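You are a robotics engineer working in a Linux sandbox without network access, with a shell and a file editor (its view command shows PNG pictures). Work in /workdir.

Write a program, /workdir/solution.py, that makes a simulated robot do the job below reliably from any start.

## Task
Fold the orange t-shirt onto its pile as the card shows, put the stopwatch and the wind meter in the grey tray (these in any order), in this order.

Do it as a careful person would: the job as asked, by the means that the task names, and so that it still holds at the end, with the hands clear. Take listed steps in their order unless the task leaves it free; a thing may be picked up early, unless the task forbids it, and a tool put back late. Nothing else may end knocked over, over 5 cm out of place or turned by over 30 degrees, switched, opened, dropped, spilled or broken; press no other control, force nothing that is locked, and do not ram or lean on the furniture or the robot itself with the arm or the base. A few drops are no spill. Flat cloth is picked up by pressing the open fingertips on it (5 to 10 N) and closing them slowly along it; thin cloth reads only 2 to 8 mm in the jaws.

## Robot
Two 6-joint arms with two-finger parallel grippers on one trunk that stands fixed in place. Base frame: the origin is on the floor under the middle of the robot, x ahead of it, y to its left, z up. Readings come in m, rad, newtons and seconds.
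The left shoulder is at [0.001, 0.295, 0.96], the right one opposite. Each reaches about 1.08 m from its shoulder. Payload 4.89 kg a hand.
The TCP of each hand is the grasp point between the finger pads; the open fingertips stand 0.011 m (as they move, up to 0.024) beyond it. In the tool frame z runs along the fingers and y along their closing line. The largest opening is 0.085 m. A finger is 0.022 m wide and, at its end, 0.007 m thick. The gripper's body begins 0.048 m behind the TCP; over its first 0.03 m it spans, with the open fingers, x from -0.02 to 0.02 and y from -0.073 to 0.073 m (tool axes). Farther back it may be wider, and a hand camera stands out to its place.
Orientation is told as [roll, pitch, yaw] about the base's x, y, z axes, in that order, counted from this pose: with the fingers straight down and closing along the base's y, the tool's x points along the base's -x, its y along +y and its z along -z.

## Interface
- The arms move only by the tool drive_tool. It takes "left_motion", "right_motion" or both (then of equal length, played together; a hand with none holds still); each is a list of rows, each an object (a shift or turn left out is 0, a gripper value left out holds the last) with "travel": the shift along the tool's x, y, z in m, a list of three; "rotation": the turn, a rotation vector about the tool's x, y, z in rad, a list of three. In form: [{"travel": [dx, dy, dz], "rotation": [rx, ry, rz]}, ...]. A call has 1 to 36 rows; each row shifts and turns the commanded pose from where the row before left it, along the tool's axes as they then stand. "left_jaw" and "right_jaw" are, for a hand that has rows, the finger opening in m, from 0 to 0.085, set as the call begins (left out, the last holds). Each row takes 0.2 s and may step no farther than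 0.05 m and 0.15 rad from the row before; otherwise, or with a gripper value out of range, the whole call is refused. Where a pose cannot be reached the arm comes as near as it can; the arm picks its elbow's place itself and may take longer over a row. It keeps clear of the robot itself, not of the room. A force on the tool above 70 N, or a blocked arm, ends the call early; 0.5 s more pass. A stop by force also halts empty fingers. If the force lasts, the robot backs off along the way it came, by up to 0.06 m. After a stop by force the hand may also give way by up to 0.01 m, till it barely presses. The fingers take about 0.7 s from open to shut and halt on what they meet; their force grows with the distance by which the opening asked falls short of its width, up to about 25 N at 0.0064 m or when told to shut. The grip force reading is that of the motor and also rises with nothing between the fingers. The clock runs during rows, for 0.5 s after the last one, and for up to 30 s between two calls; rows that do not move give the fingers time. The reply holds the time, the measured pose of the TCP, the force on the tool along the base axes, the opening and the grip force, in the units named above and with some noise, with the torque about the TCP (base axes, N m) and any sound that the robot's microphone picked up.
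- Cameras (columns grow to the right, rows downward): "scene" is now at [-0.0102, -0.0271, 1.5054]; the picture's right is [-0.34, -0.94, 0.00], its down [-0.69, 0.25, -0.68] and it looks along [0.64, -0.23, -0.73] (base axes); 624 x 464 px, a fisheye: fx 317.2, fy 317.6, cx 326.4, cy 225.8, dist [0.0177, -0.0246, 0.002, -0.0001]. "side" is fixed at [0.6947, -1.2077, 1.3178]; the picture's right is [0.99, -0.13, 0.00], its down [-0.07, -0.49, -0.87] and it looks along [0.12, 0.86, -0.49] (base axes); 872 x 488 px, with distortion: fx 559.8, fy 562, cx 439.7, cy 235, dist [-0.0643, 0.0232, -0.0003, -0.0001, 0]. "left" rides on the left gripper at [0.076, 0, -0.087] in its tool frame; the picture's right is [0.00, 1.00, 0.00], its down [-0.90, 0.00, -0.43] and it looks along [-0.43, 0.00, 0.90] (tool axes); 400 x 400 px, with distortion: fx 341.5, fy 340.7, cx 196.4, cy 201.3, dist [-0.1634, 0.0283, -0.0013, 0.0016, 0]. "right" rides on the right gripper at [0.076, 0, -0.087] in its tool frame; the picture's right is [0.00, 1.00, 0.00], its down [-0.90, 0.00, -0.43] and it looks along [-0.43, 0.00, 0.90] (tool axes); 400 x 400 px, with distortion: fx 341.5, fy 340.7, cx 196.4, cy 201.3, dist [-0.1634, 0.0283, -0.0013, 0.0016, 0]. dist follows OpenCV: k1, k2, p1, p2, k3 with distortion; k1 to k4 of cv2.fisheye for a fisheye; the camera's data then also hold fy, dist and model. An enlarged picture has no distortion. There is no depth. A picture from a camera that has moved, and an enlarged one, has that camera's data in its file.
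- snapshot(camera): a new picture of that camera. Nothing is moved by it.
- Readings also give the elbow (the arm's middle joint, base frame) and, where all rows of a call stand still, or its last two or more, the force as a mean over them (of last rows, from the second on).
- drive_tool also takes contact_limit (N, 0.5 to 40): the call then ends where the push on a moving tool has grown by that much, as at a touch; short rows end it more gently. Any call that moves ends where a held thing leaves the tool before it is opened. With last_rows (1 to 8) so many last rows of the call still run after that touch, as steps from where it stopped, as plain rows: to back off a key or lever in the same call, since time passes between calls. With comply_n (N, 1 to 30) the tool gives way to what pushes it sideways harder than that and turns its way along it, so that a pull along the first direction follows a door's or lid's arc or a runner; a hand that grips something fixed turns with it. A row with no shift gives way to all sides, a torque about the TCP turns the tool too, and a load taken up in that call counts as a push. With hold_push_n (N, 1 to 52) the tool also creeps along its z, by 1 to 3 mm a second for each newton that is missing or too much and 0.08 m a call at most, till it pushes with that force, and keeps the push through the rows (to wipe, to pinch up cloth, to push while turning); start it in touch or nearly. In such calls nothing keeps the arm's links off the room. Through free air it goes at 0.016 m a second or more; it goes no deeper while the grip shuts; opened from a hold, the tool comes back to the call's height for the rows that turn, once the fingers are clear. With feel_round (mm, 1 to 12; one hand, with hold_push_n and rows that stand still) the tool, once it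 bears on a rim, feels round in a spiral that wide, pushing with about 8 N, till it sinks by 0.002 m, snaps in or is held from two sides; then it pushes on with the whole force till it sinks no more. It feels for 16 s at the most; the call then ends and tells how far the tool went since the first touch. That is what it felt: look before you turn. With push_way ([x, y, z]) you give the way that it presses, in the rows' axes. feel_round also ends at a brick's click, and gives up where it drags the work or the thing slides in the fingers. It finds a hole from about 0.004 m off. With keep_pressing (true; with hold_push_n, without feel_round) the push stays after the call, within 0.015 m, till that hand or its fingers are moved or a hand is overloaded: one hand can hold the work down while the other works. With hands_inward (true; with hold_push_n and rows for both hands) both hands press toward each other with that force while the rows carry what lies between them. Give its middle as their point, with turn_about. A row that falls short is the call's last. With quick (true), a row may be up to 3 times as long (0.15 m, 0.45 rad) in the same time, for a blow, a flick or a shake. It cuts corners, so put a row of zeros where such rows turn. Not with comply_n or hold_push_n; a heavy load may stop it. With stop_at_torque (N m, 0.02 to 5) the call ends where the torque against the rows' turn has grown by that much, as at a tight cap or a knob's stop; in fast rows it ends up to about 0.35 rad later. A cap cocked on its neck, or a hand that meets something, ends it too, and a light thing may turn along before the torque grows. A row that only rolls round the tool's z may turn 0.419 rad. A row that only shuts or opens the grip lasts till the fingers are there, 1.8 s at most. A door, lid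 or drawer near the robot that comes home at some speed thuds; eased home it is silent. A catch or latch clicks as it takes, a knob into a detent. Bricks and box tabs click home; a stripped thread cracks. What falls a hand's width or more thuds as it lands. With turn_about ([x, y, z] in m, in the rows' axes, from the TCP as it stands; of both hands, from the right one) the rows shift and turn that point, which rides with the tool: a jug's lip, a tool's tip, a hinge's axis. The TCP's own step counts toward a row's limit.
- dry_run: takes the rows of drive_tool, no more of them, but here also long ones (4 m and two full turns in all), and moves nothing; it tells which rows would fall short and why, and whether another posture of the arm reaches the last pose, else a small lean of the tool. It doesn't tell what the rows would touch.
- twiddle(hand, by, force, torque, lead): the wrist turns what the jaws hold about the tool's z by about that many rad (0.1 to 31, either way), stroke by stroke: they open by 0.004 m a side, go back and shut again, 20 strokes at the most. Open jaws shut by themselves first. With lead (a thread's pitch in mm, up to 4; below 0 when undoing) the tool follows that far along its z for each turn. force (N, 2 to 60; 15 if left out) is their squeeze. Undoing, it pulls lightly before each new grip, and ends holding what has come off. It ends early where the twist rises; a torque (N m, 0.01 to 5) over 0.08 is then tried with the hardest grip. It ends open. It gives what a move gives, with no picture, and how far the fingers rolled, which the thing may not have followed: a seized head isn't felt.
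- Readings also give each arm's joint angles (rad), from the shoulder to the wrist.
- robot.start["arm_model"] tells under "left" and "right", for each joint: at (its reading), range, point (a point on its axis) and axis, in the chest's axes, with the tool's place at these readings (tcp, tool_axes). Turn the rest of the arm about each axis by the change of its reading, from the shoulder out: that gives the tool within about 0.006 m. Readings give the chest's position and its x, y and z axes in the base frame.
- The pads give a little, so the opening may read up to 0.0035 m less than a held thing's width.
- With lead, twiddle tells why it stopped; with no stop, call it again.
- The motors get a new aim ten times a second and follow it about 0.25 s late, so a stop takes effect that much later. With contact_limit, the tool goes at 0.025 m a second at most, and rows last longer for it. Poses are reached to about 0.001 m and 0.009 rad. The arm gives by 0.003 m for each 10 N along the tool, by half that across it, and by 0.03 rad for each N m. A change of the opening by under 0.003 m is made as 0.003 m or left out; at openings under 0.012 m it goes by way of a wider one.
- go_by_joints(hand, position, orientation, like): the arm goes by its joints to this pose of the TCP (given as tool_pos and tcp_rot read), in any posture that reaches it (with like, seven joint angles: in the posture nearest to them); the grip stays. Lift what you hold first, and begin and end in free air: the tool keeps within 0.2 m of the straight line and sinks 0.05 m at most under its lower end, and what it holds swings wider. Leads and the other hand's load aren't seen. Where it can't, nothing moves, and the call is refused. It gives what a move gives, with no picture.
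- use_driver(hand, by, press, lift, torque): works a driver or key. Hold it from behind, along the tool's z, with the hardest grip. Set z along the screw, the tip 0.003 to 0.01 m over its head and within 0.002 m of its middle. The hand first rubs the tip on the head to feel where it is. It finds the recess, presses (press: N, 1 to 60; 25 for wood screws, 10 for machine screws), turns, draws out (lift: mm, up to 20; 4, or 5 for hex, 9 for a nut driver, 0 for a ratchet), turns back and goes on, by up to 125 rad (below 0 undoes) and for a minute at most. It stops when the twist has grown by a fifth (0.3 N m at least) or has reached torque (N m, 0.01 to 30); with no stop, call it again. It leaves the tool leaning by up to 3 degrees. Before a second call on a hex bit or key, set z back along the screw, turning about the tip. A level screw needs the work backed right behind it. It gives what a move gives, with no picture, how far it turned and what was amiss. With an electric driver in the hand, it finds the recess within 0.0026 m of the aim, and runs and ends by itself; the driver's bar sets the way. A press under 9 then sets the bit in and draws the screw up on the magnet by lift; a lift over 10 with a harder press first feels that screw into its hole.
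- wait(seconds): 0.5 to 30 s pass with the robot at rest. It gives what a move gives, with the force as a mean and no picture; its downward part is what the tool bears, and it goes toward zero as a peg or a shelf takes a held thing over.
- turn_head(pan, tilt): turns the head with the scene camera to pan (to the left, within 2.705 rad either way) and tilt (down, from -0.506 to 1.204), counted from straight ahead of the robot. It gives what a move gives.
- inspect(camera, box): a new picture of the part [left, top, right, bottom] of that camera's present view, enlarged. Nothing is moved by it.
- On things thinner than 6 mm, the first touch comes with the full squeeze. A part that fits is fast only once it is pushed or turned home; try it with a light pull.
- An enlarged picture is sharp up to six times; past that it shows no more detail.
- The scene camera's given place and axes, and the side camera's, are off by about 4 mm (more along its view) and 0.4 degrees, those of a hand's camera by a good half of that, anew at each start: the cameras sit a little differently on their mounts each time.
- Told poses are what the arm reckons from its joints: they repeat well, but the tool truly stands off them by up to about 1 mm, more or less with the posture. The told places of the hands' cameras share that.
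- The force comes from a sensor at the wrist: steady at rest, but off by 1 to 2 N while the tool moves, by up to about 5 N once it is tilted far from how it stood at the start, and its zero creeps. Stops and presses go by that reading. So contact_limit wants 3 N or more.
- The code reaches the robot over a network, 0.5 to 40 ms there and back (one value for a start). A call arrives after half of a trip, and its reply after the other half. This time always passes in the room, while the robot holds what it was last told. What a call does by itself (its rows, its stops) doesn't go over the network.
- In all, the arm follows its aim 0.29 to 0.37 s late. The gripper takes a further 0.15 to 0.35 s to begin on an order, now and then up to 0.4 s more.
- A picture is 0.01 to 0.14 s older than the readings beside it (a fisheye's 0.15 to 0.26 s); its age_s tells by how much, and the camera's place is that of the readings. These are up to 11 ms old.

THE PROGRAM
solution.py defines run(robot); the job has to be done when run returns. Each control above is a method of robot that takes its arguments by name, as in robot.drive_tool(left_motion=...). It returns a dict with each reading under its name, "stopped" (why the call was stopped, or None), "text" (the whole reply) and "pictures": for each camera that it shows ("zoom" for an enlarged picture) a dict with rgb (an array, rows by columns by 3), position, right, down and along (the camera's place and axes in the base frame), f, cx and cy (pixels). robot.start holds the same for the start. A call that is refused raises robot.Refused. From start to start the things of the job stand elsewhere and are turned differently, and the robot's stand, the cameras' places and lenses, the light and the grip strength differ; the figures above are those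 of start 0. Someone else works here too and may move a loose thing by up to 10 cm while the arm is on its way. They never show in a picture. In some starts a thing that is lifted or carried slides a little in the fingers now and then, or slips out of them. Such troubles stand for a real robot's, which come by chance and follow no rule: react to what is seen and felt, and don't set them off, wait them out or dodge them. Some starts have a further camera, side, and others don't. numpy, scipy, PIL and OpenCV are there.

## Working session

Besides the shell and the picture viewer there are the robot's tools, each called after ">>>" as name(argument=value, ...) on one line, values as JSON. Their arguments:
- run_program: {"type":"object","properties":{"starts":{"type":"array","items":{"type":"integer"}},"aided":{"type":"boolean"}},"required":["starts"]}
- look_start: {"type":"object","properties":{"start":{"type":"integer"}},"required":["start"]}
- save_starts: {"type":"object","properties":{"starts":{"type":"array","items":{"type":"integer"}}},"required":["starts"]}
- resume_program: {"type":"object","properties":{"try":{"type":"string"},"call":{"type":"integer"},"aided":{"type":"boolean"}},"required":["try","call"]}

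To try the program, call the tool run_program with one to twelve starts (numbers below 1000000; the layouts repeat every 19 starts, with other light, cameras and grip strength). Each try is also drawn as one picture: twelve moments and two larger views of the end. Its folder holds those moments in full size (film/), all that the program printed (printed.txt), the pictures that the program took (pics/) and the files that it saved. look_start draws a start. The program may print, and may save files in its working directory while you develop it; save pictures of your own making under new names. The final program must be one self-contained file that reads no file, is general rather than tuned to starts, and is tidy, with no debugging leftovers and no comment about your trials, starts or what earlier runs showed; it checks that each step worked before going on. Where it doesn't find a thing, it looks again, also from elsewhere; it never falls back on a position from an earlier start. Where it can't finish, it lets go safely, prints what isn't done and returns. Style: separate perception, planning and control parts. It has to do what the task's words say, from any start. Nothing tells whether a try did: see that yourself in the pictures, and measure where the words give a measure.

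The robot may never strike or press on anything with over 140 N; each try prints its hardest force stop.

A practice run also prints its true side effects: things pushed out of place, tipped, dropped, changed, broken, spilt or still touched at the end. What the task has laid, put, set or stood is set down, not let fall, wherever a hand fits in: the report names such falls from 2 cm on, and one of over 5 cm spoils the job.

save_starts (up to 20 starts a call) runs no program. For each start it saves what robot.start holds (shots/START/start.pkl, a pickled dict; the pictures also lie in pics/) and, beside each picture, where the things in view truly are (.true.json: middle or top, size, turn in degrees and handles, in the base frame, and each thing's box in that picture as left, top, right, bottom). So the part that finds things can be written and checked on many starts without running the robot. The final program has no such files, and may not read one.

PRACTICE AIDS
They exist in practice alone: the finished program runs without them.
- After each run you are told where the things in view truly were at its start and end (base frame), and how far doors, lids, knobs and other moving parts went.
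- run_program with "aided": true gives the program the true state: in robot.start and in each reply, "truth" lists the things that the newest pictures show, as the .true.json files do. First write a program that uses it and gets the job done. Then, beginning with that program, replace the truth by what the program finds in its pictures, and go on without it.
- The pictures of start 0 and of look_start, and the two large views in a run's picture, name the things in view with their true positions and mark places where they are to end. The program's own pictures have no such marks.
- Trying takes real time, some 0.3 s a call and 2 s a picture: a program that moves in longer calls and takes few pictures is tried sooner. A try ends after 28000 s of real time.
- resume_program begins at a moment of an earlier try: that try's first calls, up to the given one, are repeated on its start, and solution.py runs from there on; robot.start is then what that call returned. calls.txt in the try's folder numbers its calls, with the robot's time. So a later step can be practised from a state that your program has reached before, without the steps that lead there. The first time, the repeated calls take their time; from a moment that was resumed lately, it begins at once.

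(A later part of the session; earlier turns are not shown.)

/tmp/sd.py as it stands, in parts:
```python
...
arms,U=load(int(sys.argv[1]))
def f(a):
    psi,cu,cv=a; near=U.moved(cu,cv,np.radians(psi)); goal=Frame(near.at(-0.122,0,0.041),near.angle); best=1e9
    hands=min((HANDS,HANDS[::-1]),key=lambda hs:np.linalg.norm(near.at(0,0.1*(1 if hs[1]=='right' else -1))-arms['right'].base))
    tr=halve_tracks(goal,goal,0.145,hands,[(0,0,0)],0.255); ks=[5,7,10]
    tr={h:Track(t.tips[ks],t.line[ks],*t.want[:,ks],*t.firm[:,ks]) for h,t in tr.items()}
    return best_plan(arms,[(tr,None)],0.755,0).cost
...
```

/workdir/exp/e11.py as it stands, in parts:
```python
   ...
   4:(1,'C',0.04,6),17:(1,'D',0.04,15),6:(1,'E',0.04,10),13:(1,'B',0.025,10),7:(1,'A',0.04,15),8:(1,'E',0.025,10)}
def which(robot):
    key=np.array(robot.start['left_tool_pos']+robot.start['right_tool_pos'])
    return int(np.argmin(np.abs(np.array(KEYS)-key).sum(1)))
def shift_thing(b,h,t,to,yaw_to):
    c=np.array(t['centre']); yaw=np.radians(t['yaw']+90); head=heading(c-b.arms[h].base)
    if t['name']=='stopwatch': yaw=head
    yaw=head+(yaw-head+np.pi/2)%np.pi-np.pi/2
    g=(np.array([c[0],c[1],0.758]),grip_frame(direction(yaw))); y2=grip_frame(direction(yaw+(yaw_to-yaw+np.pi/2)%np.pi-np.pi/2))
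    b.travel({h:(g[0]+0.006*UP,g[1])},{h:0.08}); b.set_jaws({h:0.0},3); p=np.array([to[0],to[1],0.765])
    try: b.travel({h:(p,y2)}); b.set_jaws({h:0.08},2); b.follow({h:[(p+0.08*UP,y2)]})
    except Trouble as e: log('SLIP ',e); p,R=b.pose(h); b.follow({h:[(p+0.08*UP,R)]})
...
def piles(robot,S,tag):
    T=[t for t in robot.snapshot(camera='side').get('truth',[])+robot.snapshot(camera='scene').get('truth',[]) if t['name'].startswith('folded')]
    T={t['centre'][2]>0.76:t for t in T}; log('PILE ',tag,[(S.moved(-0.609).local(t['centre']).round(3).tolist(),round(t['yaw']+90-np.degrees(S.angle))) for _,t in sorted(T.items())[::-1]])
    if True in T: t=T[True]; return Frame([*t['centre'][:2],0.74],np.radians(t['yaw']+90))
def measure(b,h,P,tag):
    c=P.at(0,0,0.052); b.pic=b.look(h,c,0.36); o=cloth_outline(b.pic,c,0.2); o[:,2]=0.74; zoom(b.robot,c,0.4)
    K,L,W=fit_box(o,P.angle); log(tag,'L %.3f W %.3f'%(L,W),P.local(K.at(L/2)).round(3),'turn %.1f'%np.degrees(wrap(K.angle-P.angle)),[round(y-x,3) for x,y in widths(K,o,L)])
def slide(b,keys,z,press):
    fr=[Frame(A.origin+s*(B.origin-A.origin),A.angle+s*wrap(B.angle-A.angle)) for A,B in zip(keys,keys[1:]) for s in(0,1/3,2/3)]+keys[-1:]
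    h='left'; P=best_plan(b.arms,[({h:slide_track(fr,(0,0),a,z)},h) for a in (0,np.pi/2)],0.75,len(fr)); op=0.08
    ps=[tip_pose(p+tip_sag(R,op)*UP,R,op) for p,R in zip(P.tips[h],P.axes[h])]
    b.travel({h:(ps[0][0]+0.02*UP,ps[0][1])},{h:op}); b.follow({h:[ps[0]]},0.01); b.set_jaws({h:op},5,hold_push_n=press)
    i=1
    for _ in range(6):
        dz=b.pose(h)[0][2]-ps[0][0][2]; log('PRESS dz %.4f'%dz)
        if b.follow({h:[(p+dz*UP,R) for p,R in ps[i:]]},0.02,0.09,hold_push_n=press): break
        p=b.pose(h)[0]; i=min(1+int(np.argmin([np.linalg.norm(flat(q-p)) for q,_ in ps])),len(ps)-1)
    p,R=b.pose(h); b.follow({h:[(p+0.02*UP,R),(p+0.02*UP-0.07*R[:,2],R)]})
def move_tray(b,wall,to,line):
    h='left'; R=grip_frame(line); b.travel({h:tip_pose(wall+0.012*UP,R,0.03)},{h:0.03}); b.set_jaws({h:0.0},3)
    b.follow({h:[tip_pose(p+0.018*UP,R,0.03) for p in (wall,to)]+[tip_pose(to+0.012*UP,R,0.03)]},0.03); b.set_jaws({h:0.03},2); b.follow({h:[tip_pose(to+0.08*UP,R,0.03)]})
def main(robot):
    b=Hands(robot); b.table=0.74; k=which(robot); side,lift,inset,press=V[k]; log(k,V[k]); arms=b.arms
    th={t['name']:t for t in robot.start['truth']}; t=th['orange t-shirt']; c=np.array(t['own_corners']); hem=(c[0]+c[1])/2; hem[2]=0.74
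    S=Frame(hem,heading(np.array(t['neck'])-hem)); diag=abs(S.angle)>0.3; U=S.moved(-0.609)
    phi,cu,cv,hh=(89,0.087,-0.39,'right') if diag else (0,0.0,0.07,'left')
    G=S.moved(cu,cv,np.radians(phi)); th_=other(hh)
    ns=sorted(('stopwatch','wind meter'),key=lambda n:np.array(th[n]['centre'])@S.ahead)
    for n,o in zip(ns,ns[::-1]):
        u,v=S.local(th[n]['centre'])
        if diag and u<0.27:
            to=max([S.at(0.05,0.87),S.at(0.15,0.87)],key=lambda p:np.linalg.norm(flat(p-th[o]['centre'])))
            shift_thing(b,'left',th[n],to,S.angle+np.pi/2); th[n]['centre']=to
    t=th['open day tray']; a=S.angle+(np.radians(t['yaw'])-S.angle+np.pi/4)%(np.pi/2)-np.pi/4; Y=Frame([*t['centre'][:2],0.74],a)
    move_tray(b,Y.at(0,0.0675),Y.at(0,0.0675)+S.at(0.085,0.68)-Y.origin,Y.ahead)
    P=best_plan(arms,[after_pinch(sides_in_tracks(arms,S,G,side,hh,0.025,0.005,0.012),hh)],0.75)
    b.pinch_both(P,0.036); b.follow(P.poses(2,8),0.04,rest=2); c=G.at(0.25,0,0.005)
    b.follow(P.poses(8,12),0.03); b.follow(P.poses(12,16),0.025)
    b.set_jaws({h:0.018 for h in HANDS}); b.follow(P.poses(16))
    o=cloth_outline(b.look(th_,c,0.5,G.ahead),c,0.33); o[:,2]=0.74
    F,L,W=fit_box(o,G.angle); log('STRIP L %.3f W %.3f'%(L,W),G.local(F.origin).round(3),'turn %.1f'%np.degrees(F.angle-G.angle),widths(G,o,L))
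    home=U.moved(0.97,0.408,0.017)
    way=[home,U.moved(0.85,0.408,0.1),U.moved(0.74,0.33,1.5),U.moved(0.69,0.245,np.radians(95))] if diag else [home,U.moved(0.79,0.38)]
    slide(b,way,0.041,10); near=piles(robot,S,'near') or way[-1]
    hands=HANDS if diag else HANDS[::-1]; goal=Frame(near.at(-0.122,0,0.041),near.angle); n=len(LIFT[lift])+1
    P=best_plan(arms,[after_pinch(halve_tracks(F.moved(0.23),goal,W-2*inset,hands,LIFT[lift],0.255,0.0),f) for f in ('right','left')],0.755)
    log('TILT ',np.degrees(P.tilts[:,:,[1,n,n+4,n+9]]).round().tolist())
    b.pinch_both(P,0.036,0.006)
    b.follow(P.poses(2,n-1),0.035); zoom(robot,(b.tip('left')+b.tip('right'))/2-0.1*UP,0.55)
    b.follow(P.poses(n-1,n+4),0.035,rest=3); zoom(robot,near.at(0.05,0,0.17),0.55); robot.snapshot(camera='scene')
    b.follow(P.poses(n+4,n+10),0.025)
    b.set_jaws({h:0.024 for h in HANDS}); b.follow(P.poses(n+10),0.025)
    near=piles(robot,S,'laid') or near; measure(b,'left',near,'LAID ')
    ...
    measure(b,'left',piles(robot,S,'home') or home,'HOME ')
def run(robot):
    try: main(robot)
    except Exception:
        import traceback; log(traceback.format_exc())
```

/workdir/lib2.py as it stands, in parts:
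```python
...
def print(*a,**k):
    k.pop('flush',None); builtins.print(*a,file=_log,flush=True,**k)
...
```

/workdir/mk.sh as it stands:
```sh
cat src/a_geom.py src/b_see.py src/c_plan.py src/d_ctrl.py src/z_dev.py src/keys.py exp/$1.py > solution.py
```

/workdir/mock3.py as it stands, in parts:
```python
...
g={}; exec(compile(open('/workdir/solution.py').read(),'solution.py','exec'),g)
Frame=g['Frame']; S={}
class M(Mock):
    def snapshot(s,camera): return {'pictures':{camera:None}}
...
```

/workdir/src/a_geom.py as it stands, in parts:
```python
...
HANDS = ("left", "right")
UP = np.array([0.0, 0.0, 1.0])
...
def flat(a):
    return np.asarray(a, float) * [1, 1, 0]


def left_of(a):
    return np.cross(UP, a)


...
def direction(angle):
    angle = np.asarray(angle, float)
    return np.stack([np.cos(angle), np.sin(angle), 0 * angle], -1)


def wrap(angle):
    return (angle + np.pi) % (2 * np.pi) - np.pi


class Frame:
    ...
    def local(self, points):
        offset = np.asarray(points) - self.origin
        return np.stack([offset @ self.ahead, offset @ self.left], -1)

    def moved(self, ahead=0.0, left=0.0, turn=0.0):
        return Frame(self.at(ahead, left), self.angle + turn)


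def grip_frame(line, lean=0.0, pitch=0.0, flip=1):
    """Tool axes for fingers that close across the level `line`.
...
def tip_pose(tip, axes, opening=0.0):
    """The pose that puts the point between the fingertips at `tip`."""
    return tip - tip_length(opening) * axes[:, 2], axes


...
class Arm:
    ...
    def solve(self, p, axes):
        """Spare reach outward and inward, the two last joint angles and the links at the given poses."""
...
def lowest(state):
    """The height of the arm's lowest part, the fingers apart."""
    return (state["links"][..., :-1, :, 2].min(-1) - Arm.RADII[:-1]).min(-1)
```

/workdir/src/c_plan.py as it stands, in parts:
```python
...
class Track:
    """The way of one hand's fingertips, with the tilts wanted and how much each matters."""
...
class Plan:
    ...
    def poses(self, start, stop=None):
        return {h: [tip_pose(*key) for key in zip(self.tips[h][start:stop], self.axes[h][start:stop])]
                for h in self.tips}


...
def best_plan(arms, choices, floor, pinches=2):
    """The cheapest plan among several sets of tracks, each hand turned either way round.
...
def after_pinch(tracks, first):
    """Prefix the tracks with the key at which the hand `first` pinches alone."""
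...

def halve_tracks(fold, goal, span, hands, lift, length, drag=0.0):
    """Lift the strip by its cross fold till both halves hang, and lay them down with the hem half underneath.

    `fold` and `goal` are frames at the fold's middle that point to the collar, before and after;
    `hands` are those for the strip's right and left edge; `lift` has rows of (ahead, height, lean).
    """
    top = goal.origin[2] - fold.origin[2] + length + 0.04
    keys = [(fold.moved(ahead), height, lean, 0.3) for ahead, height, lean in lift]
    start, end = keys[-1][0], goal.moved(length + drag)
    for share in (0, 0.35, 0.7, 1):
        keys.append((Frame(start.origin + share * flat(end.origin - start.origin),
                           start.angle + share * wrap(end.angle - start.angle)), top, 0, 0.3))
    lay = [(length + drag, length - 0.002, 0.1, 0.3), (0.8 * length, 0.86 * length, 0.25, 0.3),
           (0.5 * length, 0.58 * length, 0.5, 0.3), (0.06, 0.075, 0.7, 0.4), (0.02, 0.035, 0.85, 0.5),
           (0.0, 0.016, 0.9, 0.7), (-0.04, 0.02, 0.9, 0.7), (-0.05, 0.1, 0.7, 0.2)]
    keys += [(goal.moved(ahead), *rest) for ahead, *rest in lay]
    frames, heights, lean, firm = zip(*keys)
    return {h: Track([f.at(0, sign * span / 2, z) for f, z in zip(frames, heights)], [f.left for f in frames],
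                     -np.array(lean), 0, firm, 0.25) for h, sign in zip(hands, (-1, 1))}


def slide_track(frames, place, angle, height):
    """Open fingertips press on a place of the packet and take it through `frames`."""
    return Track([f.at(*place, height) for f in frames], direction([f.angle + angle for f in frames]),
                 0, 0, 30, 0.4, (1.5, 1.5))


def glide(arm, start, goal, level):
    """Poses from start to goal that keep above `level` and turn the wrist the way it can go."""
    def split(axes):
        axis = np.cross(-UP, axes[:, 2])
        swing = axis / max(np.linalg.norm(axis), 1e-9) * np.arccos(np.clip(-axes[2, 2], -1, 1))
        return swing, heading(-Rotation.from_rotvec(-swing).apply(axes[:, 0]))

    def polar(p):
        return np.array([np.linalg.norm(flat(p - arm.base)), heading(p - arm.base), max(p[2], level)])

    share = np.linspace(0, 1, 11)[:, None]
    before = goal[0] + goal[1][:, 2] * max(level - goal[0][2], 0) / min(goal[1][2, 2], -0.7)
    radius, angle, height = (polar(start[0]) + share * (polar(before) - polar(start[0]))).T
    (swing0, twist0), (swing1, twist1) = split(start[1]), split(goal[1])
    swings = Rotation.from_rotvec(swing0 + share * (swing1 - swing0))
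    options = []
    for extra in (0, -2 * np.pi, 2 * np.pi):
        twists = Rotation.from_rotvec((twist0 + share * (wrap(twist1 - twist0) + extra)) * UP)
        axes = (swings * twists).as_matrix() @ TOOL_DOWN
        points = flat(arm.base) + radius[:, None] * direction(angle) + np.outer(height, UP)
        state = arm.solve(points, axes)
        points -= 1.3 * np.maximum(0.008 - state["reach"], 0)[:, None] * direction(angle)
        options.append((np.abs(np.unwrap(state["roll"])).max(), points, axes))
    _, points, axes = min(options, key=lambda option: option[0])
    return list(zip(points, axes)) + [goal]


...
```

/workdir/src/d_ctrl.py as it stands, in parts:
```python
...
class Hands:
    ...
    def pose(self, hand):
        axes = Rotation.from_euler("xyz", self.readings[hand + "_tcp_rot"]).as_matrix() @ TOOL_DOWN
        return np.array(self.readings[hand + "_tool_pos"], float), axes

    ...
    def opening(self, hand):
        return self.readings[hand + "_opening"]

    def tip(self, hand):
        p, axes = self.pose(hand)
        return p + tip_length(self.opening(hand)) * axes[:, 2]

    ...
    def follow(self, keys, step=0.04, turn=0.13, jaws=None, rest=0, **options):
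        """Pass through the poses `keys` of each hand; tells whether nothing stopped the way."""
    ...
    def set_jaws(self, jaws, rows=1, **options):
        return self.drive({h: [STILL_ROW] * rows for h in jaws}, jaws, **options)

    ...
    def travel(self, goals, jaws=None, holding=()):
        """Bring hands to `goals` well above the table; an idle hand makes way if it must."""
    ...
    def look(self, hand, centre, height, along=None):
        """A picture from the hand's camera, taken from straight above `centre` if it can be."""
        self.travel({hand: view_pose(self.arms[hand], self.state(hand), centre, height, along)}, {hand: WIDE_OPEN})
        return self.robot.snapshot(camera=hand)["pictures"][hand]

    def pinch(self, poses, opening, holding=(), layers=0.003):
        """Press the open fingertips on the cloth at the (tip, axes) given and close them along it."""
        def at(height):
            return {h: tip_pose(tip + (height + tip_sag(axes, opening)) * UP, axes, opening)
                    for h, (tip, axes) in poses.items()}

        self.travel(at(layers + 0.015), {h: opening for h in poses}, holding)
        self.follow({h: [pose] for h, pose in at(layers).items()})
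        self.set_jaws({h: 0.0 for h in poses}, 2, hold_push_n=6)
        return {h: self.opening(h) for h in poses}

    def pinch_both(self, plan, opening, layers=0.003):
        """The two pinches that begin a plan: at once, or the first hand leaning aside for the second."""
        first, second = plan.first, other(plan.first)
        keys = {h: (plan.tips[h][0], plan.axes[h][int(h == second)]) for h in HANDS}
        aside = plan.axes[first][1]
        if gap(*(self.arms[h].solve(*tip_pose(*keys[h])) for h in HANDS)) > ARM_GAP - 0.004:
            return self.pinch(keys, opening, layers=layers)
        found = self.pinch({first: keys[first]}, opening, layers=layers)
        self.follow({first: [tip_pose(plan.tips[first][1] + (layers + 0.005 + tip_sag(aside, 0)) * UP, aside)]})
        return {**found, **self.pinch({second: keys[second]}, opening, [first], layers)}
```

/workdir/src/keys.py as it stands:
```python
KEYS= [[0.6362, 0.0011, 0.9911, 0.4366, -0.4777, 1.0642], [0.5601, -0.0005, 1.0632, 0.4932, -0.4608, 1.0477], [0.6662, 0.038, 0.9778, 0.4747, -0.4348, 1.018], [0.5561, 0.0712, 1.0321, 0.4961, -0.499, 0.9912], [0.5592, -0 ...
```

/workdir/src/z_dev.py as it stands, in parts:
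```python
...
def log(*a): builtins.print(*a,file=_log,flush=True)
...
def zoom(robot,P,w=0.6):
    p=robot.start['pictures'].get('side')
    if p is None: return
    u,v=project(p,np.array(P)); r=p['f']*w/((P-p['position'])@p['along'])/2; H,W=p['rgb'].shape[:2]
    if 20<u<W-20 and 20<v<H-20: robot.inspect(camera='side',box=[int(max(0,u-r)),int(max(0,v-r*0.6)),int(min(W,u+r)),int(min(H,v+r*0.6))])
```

```bash
cd /workdir; python3 - <<'E'
s=open('src/c_plan.py').read()
a=s.index('def halve_tracks'); b=s.index('def slide_track')
s=s[:a]+'''def halve_tracks(fold, goal, span, hands, length, depth, inward):
    """Lift the strip by its cross fold till both halves hang, and lay them down with the hem half underneath.

    `fold` and `goal` are frames at the fold's middle that point to the collar, before and after;
    `hands` are those for the strip's right and left edge. The fold lies `depth` deep in the fingers.
    """
    hang = length - depth
    top = goal.origin[2] - fold.origin[2] + hang + 0.04
    keys = [(fold, 0, 0, 0.3, 0), (fold, 0.05, 0, 0.3, 0.2), (fold.moved(-0.02), 0.2, 0, 0.3, 1)]
    start, end = keys[-1][0], goal.moved(length)
    for share in (0, 0.35, 0.7, 1):
        keys.append((Frame(start.origin + share * flat(end.origin - start.origin),
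                           start.angle + share * wrap(end.angle - start.angle)), top, 0, 0.3, 1))
    lay = [(hang, hang, 0.1, 0.3, 1), (0.8 * hang, 0.86 * hang, 0.25, 0.3, 1), (0.5 * hang, 0.58 * hang, 0.5, 0.3, 0.8),
           (0.06, 0.075, 0.7, 0.4, 0.4), (0.02, 0.035, 0.9, 0.5, 0), (0.0, 0.016, 1.0, 0.7, 0),
           (-0.035 - depth, 0.024, 1.0, 0.7, 0), (-0.045 - depth, 0.1, 0.7, 0.2, 0)]
    keys += [(goal.moved(ahead + depth), *rest) for ahead, *rest in lay]
    frames, heights, lean, firm, tipped = zip(*keys)
    return {h: Track([f.at(0, sign * span / 2, z) for f, z in zip(frames, heights)], [f.left for f in frames],
                     -np.array(lean), -sign * inward * np.array(tipped), firm, 0.25) for h, sign in zip(hands, (-1, 1))}


def push_track(frames, half, aside):
    """Open fingertips push the lowest shirt's rear wall, `half` behind its middle, so that it passes through `frames`."""
    back = -half - 0.009
    tips = [frames[0].at(back - 0.025, aside[0], 0.009)] + [f.at(back, y, 0.009) for f, y in zip(frames, aside)]
    tips += [frames[-1].at(back - 0.03, aside[-1], 0.015), frames[-1].at(back - 0.06, aside[-1], 0.1)]
    return Track(tips, [f.ahead for f in frames[:1] + frames + frames[-1:] * 2], 0, 0.7, 30, 1)


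'''+s[b:]
open('src/c_plan.py','w').write(s)
s=open('src/d_ctrl.py').read()
s=s.replace("def pinch(self, poses, opening, holding=(), layers=0.003):","def pinch(self, poses, opening, holding=(), layers=0.003, force=6):")
s=s.replace("        self.set_jaws({h: 0.0 for h in poses}, 2, hold_push_n=6)","        if force > 6:\n            self.set_jaws({h: opening for h in poses}, 4, hold_push_n=force)\n        self.set_jaws({h: 0.0 for h in poses}, 2, hold_push_n=force)")
s=s.replace("def pinch_both(self, plan, opening, layers=0.003):","def pinch_both(self, plan, opening, layers=0.003, force=6):").replace("layers=layers)","layers=layers, force=force)").replace("[first], layers)","[first], layers, force)")
open('src/d_ctrl.py','w').write(s)
s=open('exp/e11.py').read()
s=s[s.index('def which'):]
s='''# side, opening, force, inset, inward, r
V={0:(-1,0.05,6,0.025,0,0),1:(-1,0.065,6,0.025,0,0),2:(-1,0.05,10,0.025,0,0),3:(-1,0.065,10,0.04,0,0),9:(-1,0.08,10,0.055,0,0),5:(1,0.05,10,0.04,0,0),
   4:(1,0.065,6,0.055,0,0),17:(1,0.065,10,0.025,0.25,0),6:(1,0.036,10,0.015,0,0),11:(1,0.08,6,0.04,0,0.12),13:(1,0.05,10,0.025,0.25,0.16),8:(1,0.065,10,0.04,0.25,0.2)}
'''+s
s=s.replace("side,lift,inset,press=V[k]","side,op,force,inset,inward,rad=V[k]").replace("if diag and u<0.27:","if diag and u<0.27 and v>-0.44:")
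s=s.replace("""    if True in T: t=T[True]; return""","""    if True in T:
        t=T[True]; P=Frame([*t['centre'][:2],0.74],np.radians(t['yaw']+90))
        for t in [t for t in A if t['name']=='orange t-shirt' and tag!='near'][:1]: log('TRUE  top %.3f'%(t['top_z']-0.781),[[*(1000*P.local(c)).round().astype(int).tolist(),round(1000*(c[2]-0.781))] for c in t['own_corners']+[t['neck']]])
    if True in T: t=T[True]; return""")
s=s.replace("T=[t for t in robot.snapshot(camera='side').get('truth',[])+robot.snapshot(camera='scene').get('truth',[]) if","A=robot.snapshot(camera='side').get('truth',[])+robot.snapshot(camera='scene').get('truth',[]); T=[t for t in A if")
s=s.replace("c=P.at(0,0,0.052); b.pic=b.look(h,c,0.36)","c=P.at(0,0,0.058); b.pic=b.look(h,c,0.42)")
s=s.replace("p,R=b.pose(h); b.follow({h:[(p+0.02*UP,R),(p+0.02*UP-0.07*R[:,2],R)]})","p,R=b.pose(h); b.follow({h:[(p+0.06*UP,R)]},jaws={h:0.085})")
s=s.replace("def move_tray","""def push(b,frames,half,aside):
    h='left'; P=best_plan(b.arms,[({h:push_track(frames,half,aside)},h)],0.748,0); ps=[tip_pose(p,R,0.085) for p,R in zip(P.tips[h],P.axes[h])]
    b.travel({h:ps[0]},{h:0.085}); b.follow({h:ps[1:]},0.015,0.07)
def move_tray""")
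a=s.index("    hands=HANDS if diag"); b=s.index("def run(robot)")
s=s[:a]+'''    hands=HANDS if diag else HANDS[::-1]; goal=Frame(near.at(-0.122,0,0.041),near.angle); depth=(op-0.036)/2
    P=best_plan(arms,[after_pinch(halve_tracks(F.moved(0.23),goal,W-2*inset,hands,0.255,depth,inward),f) for f in ('right','left')],0.755)
    log('TILT ',np.degrees(P.tilts[:,:,[1,4,8,13]]).round().tolist())
    b.pinch_both(P,op,0.006,force)
    b.follow(P.poses(2,3),0.025); log('HELD ',[b.opening(h) for h in HANDS]); zoom(robot,(b.tip('left')+b.tip('right'))/2,0.3)
    b.follow(P.poses(3,8),0.035,rest=3); zoom(robot,near.at(0.1,0,0.17),0.55); log('HELD ',[b.opening(h) for h in HANDS])
    b.follow(P.poses(8,14),0.025)
    b.set_jaws({h:0.024 for h in HANDS}); b.follow(P.poses(14),0.025)
    near=piles(robot,S,'laid') or near; measure(b,'left',near,'LAID ')
    if diag:
        turn=wrap(home.angle-near.angle)*0.8; c=near.moved(0,-rad); fr=[Frame(c.origin,c.angle+a).moved(0,rad) for a in np.linspace(0,turn,9)]
        push(b,fr,0.122,[0.052]*9); log('WANT ',U.local(fr[-1].origin).round(3),round(np.degrees(fr[-1].angle-U.angle)))
    else: push(b,[Frame(near.origin+s*(home.origin-near.origin),home.angle) for s in np.linspace(0,1,4)],0.114,[0]*4)
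    measure(b,'left',piles(robot,S,'home') or home,'HOME ')
'''+s[b:]
s=s.replace("U.moved(0.79,0.38)]","U.moved(0.78,0.40)]")
open('exp/e12.py','w').write(s)
E
sh mk.sh e12; python3 mock3.py 0 9 4 17 6 13 11 8; grep -E "=====|WARN|PLAN|TILT|Trouble|Error" /tmp/m/log.txt | cut -c1-200
```

```text
===== 0
PLAN cost 0.67 slack -0.000 {'left': -1, 'right': 1} left cpu 8.9
PLAN cost 0.00 slack -0.000 {'left': 1} left cpu 0.0
PLAN cost 0.22 slack -0.000 {'right': -1, 'left': -1} right cpu 7.0
TILT  [[[-1.0, -8.0, -26.0, -60.0], [12.0, 15.0, 19.0, 8.0]], [[-0.0, -12.0, -12.0, -59.0], [-7.0, -12.0, -7.0, -8.0]]]
PLAN cost 0.00 slack 0.020 {'left': 1} left cpu 0.0
===== 9
PLAN cost 0.68 slack -0.000 {'left': -1, 'right': 1} left cpu 7.8
PLAN cost 0.00 slack -0.000 {'left': 1} left cpu 0.0
PLAN cost 0.25 slack -0.000 {'right': 1, 'left': -1} left cpu 6.2
TILT  [[[-0.0, -13.0, -29.0, -62.0], [12.0, 15.0, 19.0, 11.0]], [[-1.0, -11.0, -11.0, -58.0], [-13.0, -18.0, -9.0, -6.0]]]
PLAN cost 0.00 slack 0.020 {'left': 1} left cpu 0.0
===== 4
PLAN cost 0.44 slack -0.000 {'left': -1, 'right': 1} left cpu 7.4
PLAN cost 0.01 slack -0.000 {'left': 1} left cpu 0.1
PLAN cost 0.24 slack -0.000 {'right': 1, 'left': -1} left cpu 7.0
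TILT  [[[-0.0, -10.0, -24.0, -61.0], [11.0, 14.0, 17.0, 9.0]], [[-1.0, -13.0, -12.0, -59.0], [-23.0, -25.0, -14.0, -9.0]]]
PLAN cost 0.00 slack 0.020 {'left': 1} left cpu 0.0
===== 17
PLAN cost 0.51 slack -0.000 {'left': -1, 'right': 1} left cpu 7.1
PLAN cost 0.02 slack -0.000 {'left': 1} left cpu 0.0
PLAN cost 0.70 slack -0.001 {'right': 1, 'left': -1} left cpu 8.3
TILT  [[[-0.0, -6.0, -16.0, -59.0], [7.0, 23.0, 25.0, 7.0]], [[-4.0, -7.0, -9.0, -58.0], [-25.0, -37.0, -28.0, -8.0]]]
PLAN cost 0.00 slack 0.020 {'left': 1} left cpu 0.0
===== 6
PLAN cost 0.52 slack -0.000 {'left': -1, 'right': 1} left cpu 7.9
PLAN cost 0.02 slack -0.000 {'left': 1} left cpu 0.0
PLAN cost 0.34 slack -0.001 {'right': 1, 'left': 1} left cpu 9.9
TILT  [[[-0.0, -8.0, -22.0, -61.0], [8.0, 9.0, 12.0, 7.0]], [[-4.0, -16.0, -13.0, -59.0], [-25.0, -26.0, -14.0, -8.0]]]
PLAN cost 0.00 slack 0.020 {'left': 1} left cpu 0.0
===== 13
PLAN cost 0.72 slack -0.000 {'right': 1, 'left': 1} right cpu 4.8
PLAN cost 0.00 slack 0.044 {'left': 1} left cpu 0.0
PLAN cost 0.35 slack -0.000 {'left': 1, 'right': -1} right cpu 11.9
TILT  [[[-0.0, -11.0, -25.0, -57.0], [-1.0, 8.0, 7.0, -2.0]], [[-5.0, -15.0, -32.0, -60.0], [-6.0, -17.0, -22.0, -3.0]]]
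PLAN cost 617.59 slack -0.076 {'left': 1} left cpu 0.1
WARN left [0.019 0.662 2.567]
WARN left [0.027 0.673 0.051]
WARN left [-0.084  0.692  0.127]
===== 11
WARN left [-0.016  0.811  0.215]
WARN left [-0.016  0.811  0.143]
WARN left [-0.016  0.811  2.469]
PLAN cost 0.64 slack -0.000 {'right': 1, 'left': 1} right cpu 6.2
PLAN cost 0.00 slack 0.044 {'left': 1} left cpu 0.0
PLAN cost 0.68 slack -0.000 {'left': 1, 'right': -1} right cpu 8.2
TILT  [[[-0.0, -9.0, -35.0, -61.0], [4.0, -0.0, 5.0, 2.0]], [[-5.0, -17.0, -45.0, -67.0], [-9.0, -12.0, -27.0, -3.0]]]
PLAN cost 409.76 slack -0.073 {'left': -1} left cpu 0.1
WARN left [0.01  0.649 3.354]
WARN left [-0.133  0.522  3.302]
===== 8
PLAN cost 0.64 slack -0.000 {'right': 1, 'left': 1} right cpu 6.4
PLAN cost 0.00 slack 0.044 {'left': 1} left cpu 0.0
PLAN cost 0.80 slack -0.000 {'left': 1, 'right': -1} right cpu 6.3
TILT  [[[0.0, -4.0, -32.0, -59.0], [4.0, 14.0, 8.0, 3.0]], [[-7.0, -23.0, -47.0, -64.0], [-7.0, -16.0, -26.0, -3.0]]]
PLAN cost 403.21 slack -0.031 {'left': 1} left cpu 0.0
WARN left [-0.007  0.715  2.505]
WARN left [-0.086  0.479  1.115]
WARN left [-0.067  0.833  1.116]
```

```bash
cd /workdir; cat > /tmp/sp.py <<'E'
exec(open('/tmp/sd.py').read().split('def f(a)')[0])
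near=U.moved(0.695,0.255,np.radians(88)); rad=0.18
c=near.moved(0,-rad); fr=[Frame(c.origin,c.angle+a).moved(0,rad) for a in np.linspace(0,-1.5,7)]
t=push_track(fr,0.122,[0.052]*7)
print(U.local(t.tips).round(2).tolist())
for h in HANDS:
 for p in(0.7,0.5,0.3):
  for flip in (1,-1):
    ax=grip_frame(t.line,0*t.want[0],p+0*t.want[1],flip); s=arms[h].solve(t.tips-0.011*ax[...,2],ax)
    print(h,p,flip,'room',s['room'].round(2),'reach',s['reach'].min().round(2),'low',lowest(s).round(2).min(),'roll',s['roll'].round(1)[[0,-1]])
a=arms['left']; print(a.base,a.upper,a.fore,a.wrist_offset,a.wrist,a.tool)
E
python3 /tmp/sp.py 8; python3 /tmp/sp.py 13 | head -7
```

```text
[[0.64, 0.1], [0.64, 0.13], [0.62, 0.19], [0.61, 0.25], [0.62, 0.32], [0.64, 0.38], [0.68, 0.43], [0.74, 0.48], [0.71, 0.47], [0.68, 0.47]]
left 0.7 1 room [ 0.25  0.23  0.12  0.02 -0.05 -0.08 -0.09 -0.04 -0.08 -0.12] reach 0.39 low 0.76 roll [ 2.4 -1.1]
left 0.7 -1 room [ 0.25  0.23  0.12  0.02 -0.05 -0.08 -0.09 -0.04 -0.08 -0.12] reach 0.39 low 0.79 roll [-0.7  2.1]
left 0.5 1 room [ 0.21  0.19  0.09  0.   -0.07 -0.1  -0.08 -0.01 -0.05 -0.06] reach 0.43 low 0.78 roll [ 2.3 -0.9]
left 0.5 -1 room [ 0.21  0.19  0.09  0.   -0.07 -0.1  -0.08 -0.01 -0.05 -0.06] reach 0.43 low 0.8 roll [-0.9  2.2]
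left 0.3 1 room [ 0.17  0.15  0.07 -0.01 -0.06 -0.07 -0.04  0.03 -0.   -0.  ] reach 0.47 low 0.8 roll [ 2.1 -0.8]
left 0.3 -1 room [ 0.17  0.15  0.07 -0.01 -0.06 -0.07 -0.04  0.03 -0.   -0.  ] reach 0.47 low 0.8 roll [-1.   2.4]
right 0.7 1 room [0.61 0.61 0.58 0.57 0.6  0.65 0.72 0.8  0.78 0.75] reach -0.17 low 0.76 roll [ 1.5 -0.4]
right 0.7 -1 room [0.61 0.61 0.58 0.57 0.6  0.65 0.72 0.8  0.78 0.75] reach -0.17 low 0.79 roll [-1.6  2.7]
right 0.5 1 room [0.62 0.62 0.59 0.6  0.62 0.68 0.75 0.83 0.8  0.78] reach -0.19 low 0.78 roll [ 1.5 -0.5]
right 0.5 -1 room [0.62 0.62 0.59 0.6  0.62 0.68 0.75 0.83 0.8  0.78] reach -0.19 low 0.8 roll [-1.7  2.7]
right 0.3 1 room [0.63 0.64 0.62 0.63 0.66 0.72 0.78 0.86 0.83 0.81] reach -0.22 low 0.8 roll [ 1.4 -0.5]
right 0.3 -1 room [0.63 0.64 0.62 0.63 0.66 0.72 0.78 0.86 0.83 0.81] reach -0.22 low 0.8 roll [-1.7  2.6]
[0.0599 0.4201 0.96  ] 0.42500322788352385 0.39195542676390244 -0.13395073000000002 0.10000942 0.24204026
[[0.64, 0.1], [0.64, 0.13], [0.62, 0.19], [0.61, 0.25], [0.62, 0.32], [0.64, 0.38], [0.68, 0.43], [0.74, 0.48], [0.71, 0.47], [0.68, 0.47]]
left 0.7 1 room [ 0.3   0.27  0.17  0.07 -0.02 -0.07 -0.08 -0.05 -0.09 -0.14] reach 0.34 low 0.76 roll [ 2.5 -0.9]
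left 0.7 -1 room [ 0.3   0.27  0.17  0.07 -0.02 -0.07 -0.08 -0.05 -0.09 -0.14] reach 0.34 low 0.79 roll [-0.7  2.3]
left 0.5 1 room [ 0.25  0.23  0.14  0.05 -0.03 -0.08 -0.07 -0.02 -0.06 -0.08] reach 0.38 low 0.78 roll [ 2.3 -0.7]
left 0.5 -1 room [ 0.25  0.23  0.14  0.05 -0.03 -0.08 -0.07 -0.02 -0.06 -0.08] reach 0.38 low 0.8 roll [-0.8  2.4]
left 0.3 1 room [ 0.21  0.19  0.11  0.03 -0.03 -0.06 -0.04  0.02 -0.01 -0.02] reach 0.43 low 0.8 roll [ 2.2 -0.6]
left 0.3 -1 room [ 0.21  0.19  0.11  0.03 -0.03 -0.06 -0.04  0.02 -0.01 -0.02] reach 0.43 low 0.8 roll [-0.9  2.5]
```

```bash
cd /workdir; python3 - <<'E'
s=open('exp/e12.py').read()
a=s.index("    if diag:\n        turn"); b=s.index("    measure(b,'left',piles(robot,S,'home')")
s=s[:a]+'''    def straight(P,angle,far,half): F=Frame(P.origin,angle); push(b,[F.moved(d) for d in np.linspace(0,far,4)],half,[0]*4); return F.moved(far).origin
    if diag:
        P=Frame(straight(near,near.angle+np.pi,0.24,0.122),near.angle); P=piles(robot,S,'backed') or P
        turn=wrap(home.angle-P.angle); c=P.moved(0,-rad); fr=[Frame(c.origin,c.angle+a).moved(0,rad) for a in np.linspace(0,turn,9)]
        push(b,fr,0.122,[0.052]*9); log('WANT ',U.local(fr[-1].origin).round(3),round(np.degrees(fr[-1].angle-U.angle))); P=piles(robot,S,'turned') or fr[-1]
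        P=Frame(straight(P,home.angle+np.pi/2,-home.local(P.origin)[1],0.107),home.angle); near=piles(robot,S,'side') or P
    straight(near,home.angle,-home.local(near.origin)[0],0.114)
'''+s[b:]
s=s.replace("0,0.12),13:(1,0.05,10,0.025,0.25,0.16),8:(1,0.065,10,0.04,0.25,0.2)","0,0.15),13:(1,0.05,10,0.025,0.25,0.2),8:(1,0.065,10,0.04,0.25,0.25)").replace("tag!='near'","tag in('laid','home')").replace("U.moved(0.78,0.40)]","U.moved(0.775,0.408,0.017)]")
s=s.replace("    b.travel({h:(g[0]+0.006*UP,g[1])},{h:0.08})","    if np.linalg.norm(flat(c-b.arms[h].base))>0.9: g=(g[0],Rotation.from_rotvec(-0.3*left_of(direction(head))).as_matrix()@g[1])\n    b.travel({h:(g[0]+0.006*UP,g[1])},{h:0.08})")
open('exp/e12.py','w').write(s)
E
sh mk.sh e12; python3 mock3.py 0 13 11 8; grep -E "=====|WARN|PLAN|Trouble|Error" /tmp/m/log.txt | cut -c1-200
```

```text
===== 0
PLAN cost 0.67 slack -0.000 {'left': -1, 'right': 1} left cpu 8.6
PLAN cost 0.00 slack -0.000 {'left': 1} left cpu 0.0
PLAN cost 0.21 slack -0.000 {'right': 1, 'left': -1} left cpu 6.1
PLAN cost 0.00 slack 0.020 {'left': 1} left cpu 0.0
===== 13
PLAN cost 0.72 slack -0.000 {'right': 1, 'left': 1} right cpu 4.8
PLAN cost 0.00 slack 0.044 {'left': 1} left cpu 0.0
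PLAN cost 0.35 slack -0.000 {'left': 1, 'right': -1} right cpu 12.4
PLAN cost 0.00 slack 0.020 {'left': 1} left cpu 0.0
PLAN cost 0.03 slack -0.000 {'left': 1} left cpu 0.0
PLAN cost 0.00 slack 0.020 {'left': 1} left cpu 0.0
PLAN cost 0.07 slack -0.000 {'left': 1} left cpu 0.0
WARN left [-0.009  0.788  2.062]
===== 11
PLAN cost 0.64 slack -0.000 {'right': 1, 'left': 1} right cpu 6.8
PLAN cost 0.00 slack 0.044 {'left': 1} left cpu 0.0
PLAN cost 0.68 slack -0.000 {'left': 1, 'right': -1} right cpu 7.8
PLAN cost 0.00 slack 0.020 {'left': 1} left cpu 0.0
PLAN cost 0.14 slack -0.000 {'left': 1} left cpu 0.0
PLAN cost 0.00 slack 0.020 {'left': 1} left cpu 0.0
PLAN cost 0.27 slack -0.000 {'left': -1} left cpu 0.0
===== 8
PLAN cost 0.64 slack -0.000 {'right': 1, 'left': 1} right cpu 6.3
PLAN cost 0.00 slack 0.044 {'left': 1} left cpu 0.0
PLAN cost 0.80 slack -0.000 {'left': 1, 'right': -1} right cpu 6.4
PLAN cost 0.00 slack 0.020 {'left': 1} left cpu 0.0
PLAN cost 0.02 slack -0.000 {'left': 1} left cpu 0.0
PLAN cost 0.00 slack 0.020 {'left': 1} left cpu 0.0
PLAN cost 0.01 slack -0.000 {'left': 1} left cpu 0.0
WARN left [-0.072  0.758  1.948]
```

```bash
cd /workdir; python3 - <<'E'
s=open('src/c_plan.py').read()
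s=s.replace('''        state = arm.solve(points, axes)
        points -= 1.3 * np.maximum(0.008 - state["reach"], 0)[:, None] * direction(angle)
''','''        for _ in range(3):
            state = arm.solve(points, axes)
            points -= np.maximum(0.008 - state["reach"], 0)[:, None] * direction(angle)
            points += np.maximum(-state["room"], 0)[:, None] * (direction(angle) + UP)
''')
open('src/c_plan.py','w').write(s)
E
sh mk.sh e12; python3 mock3.py 13 8; grep -E "=====|WARN|Trouble|Error" /tmp/m/log.txt | cut -c1-200
```

```text
===== 13
===== 8
```

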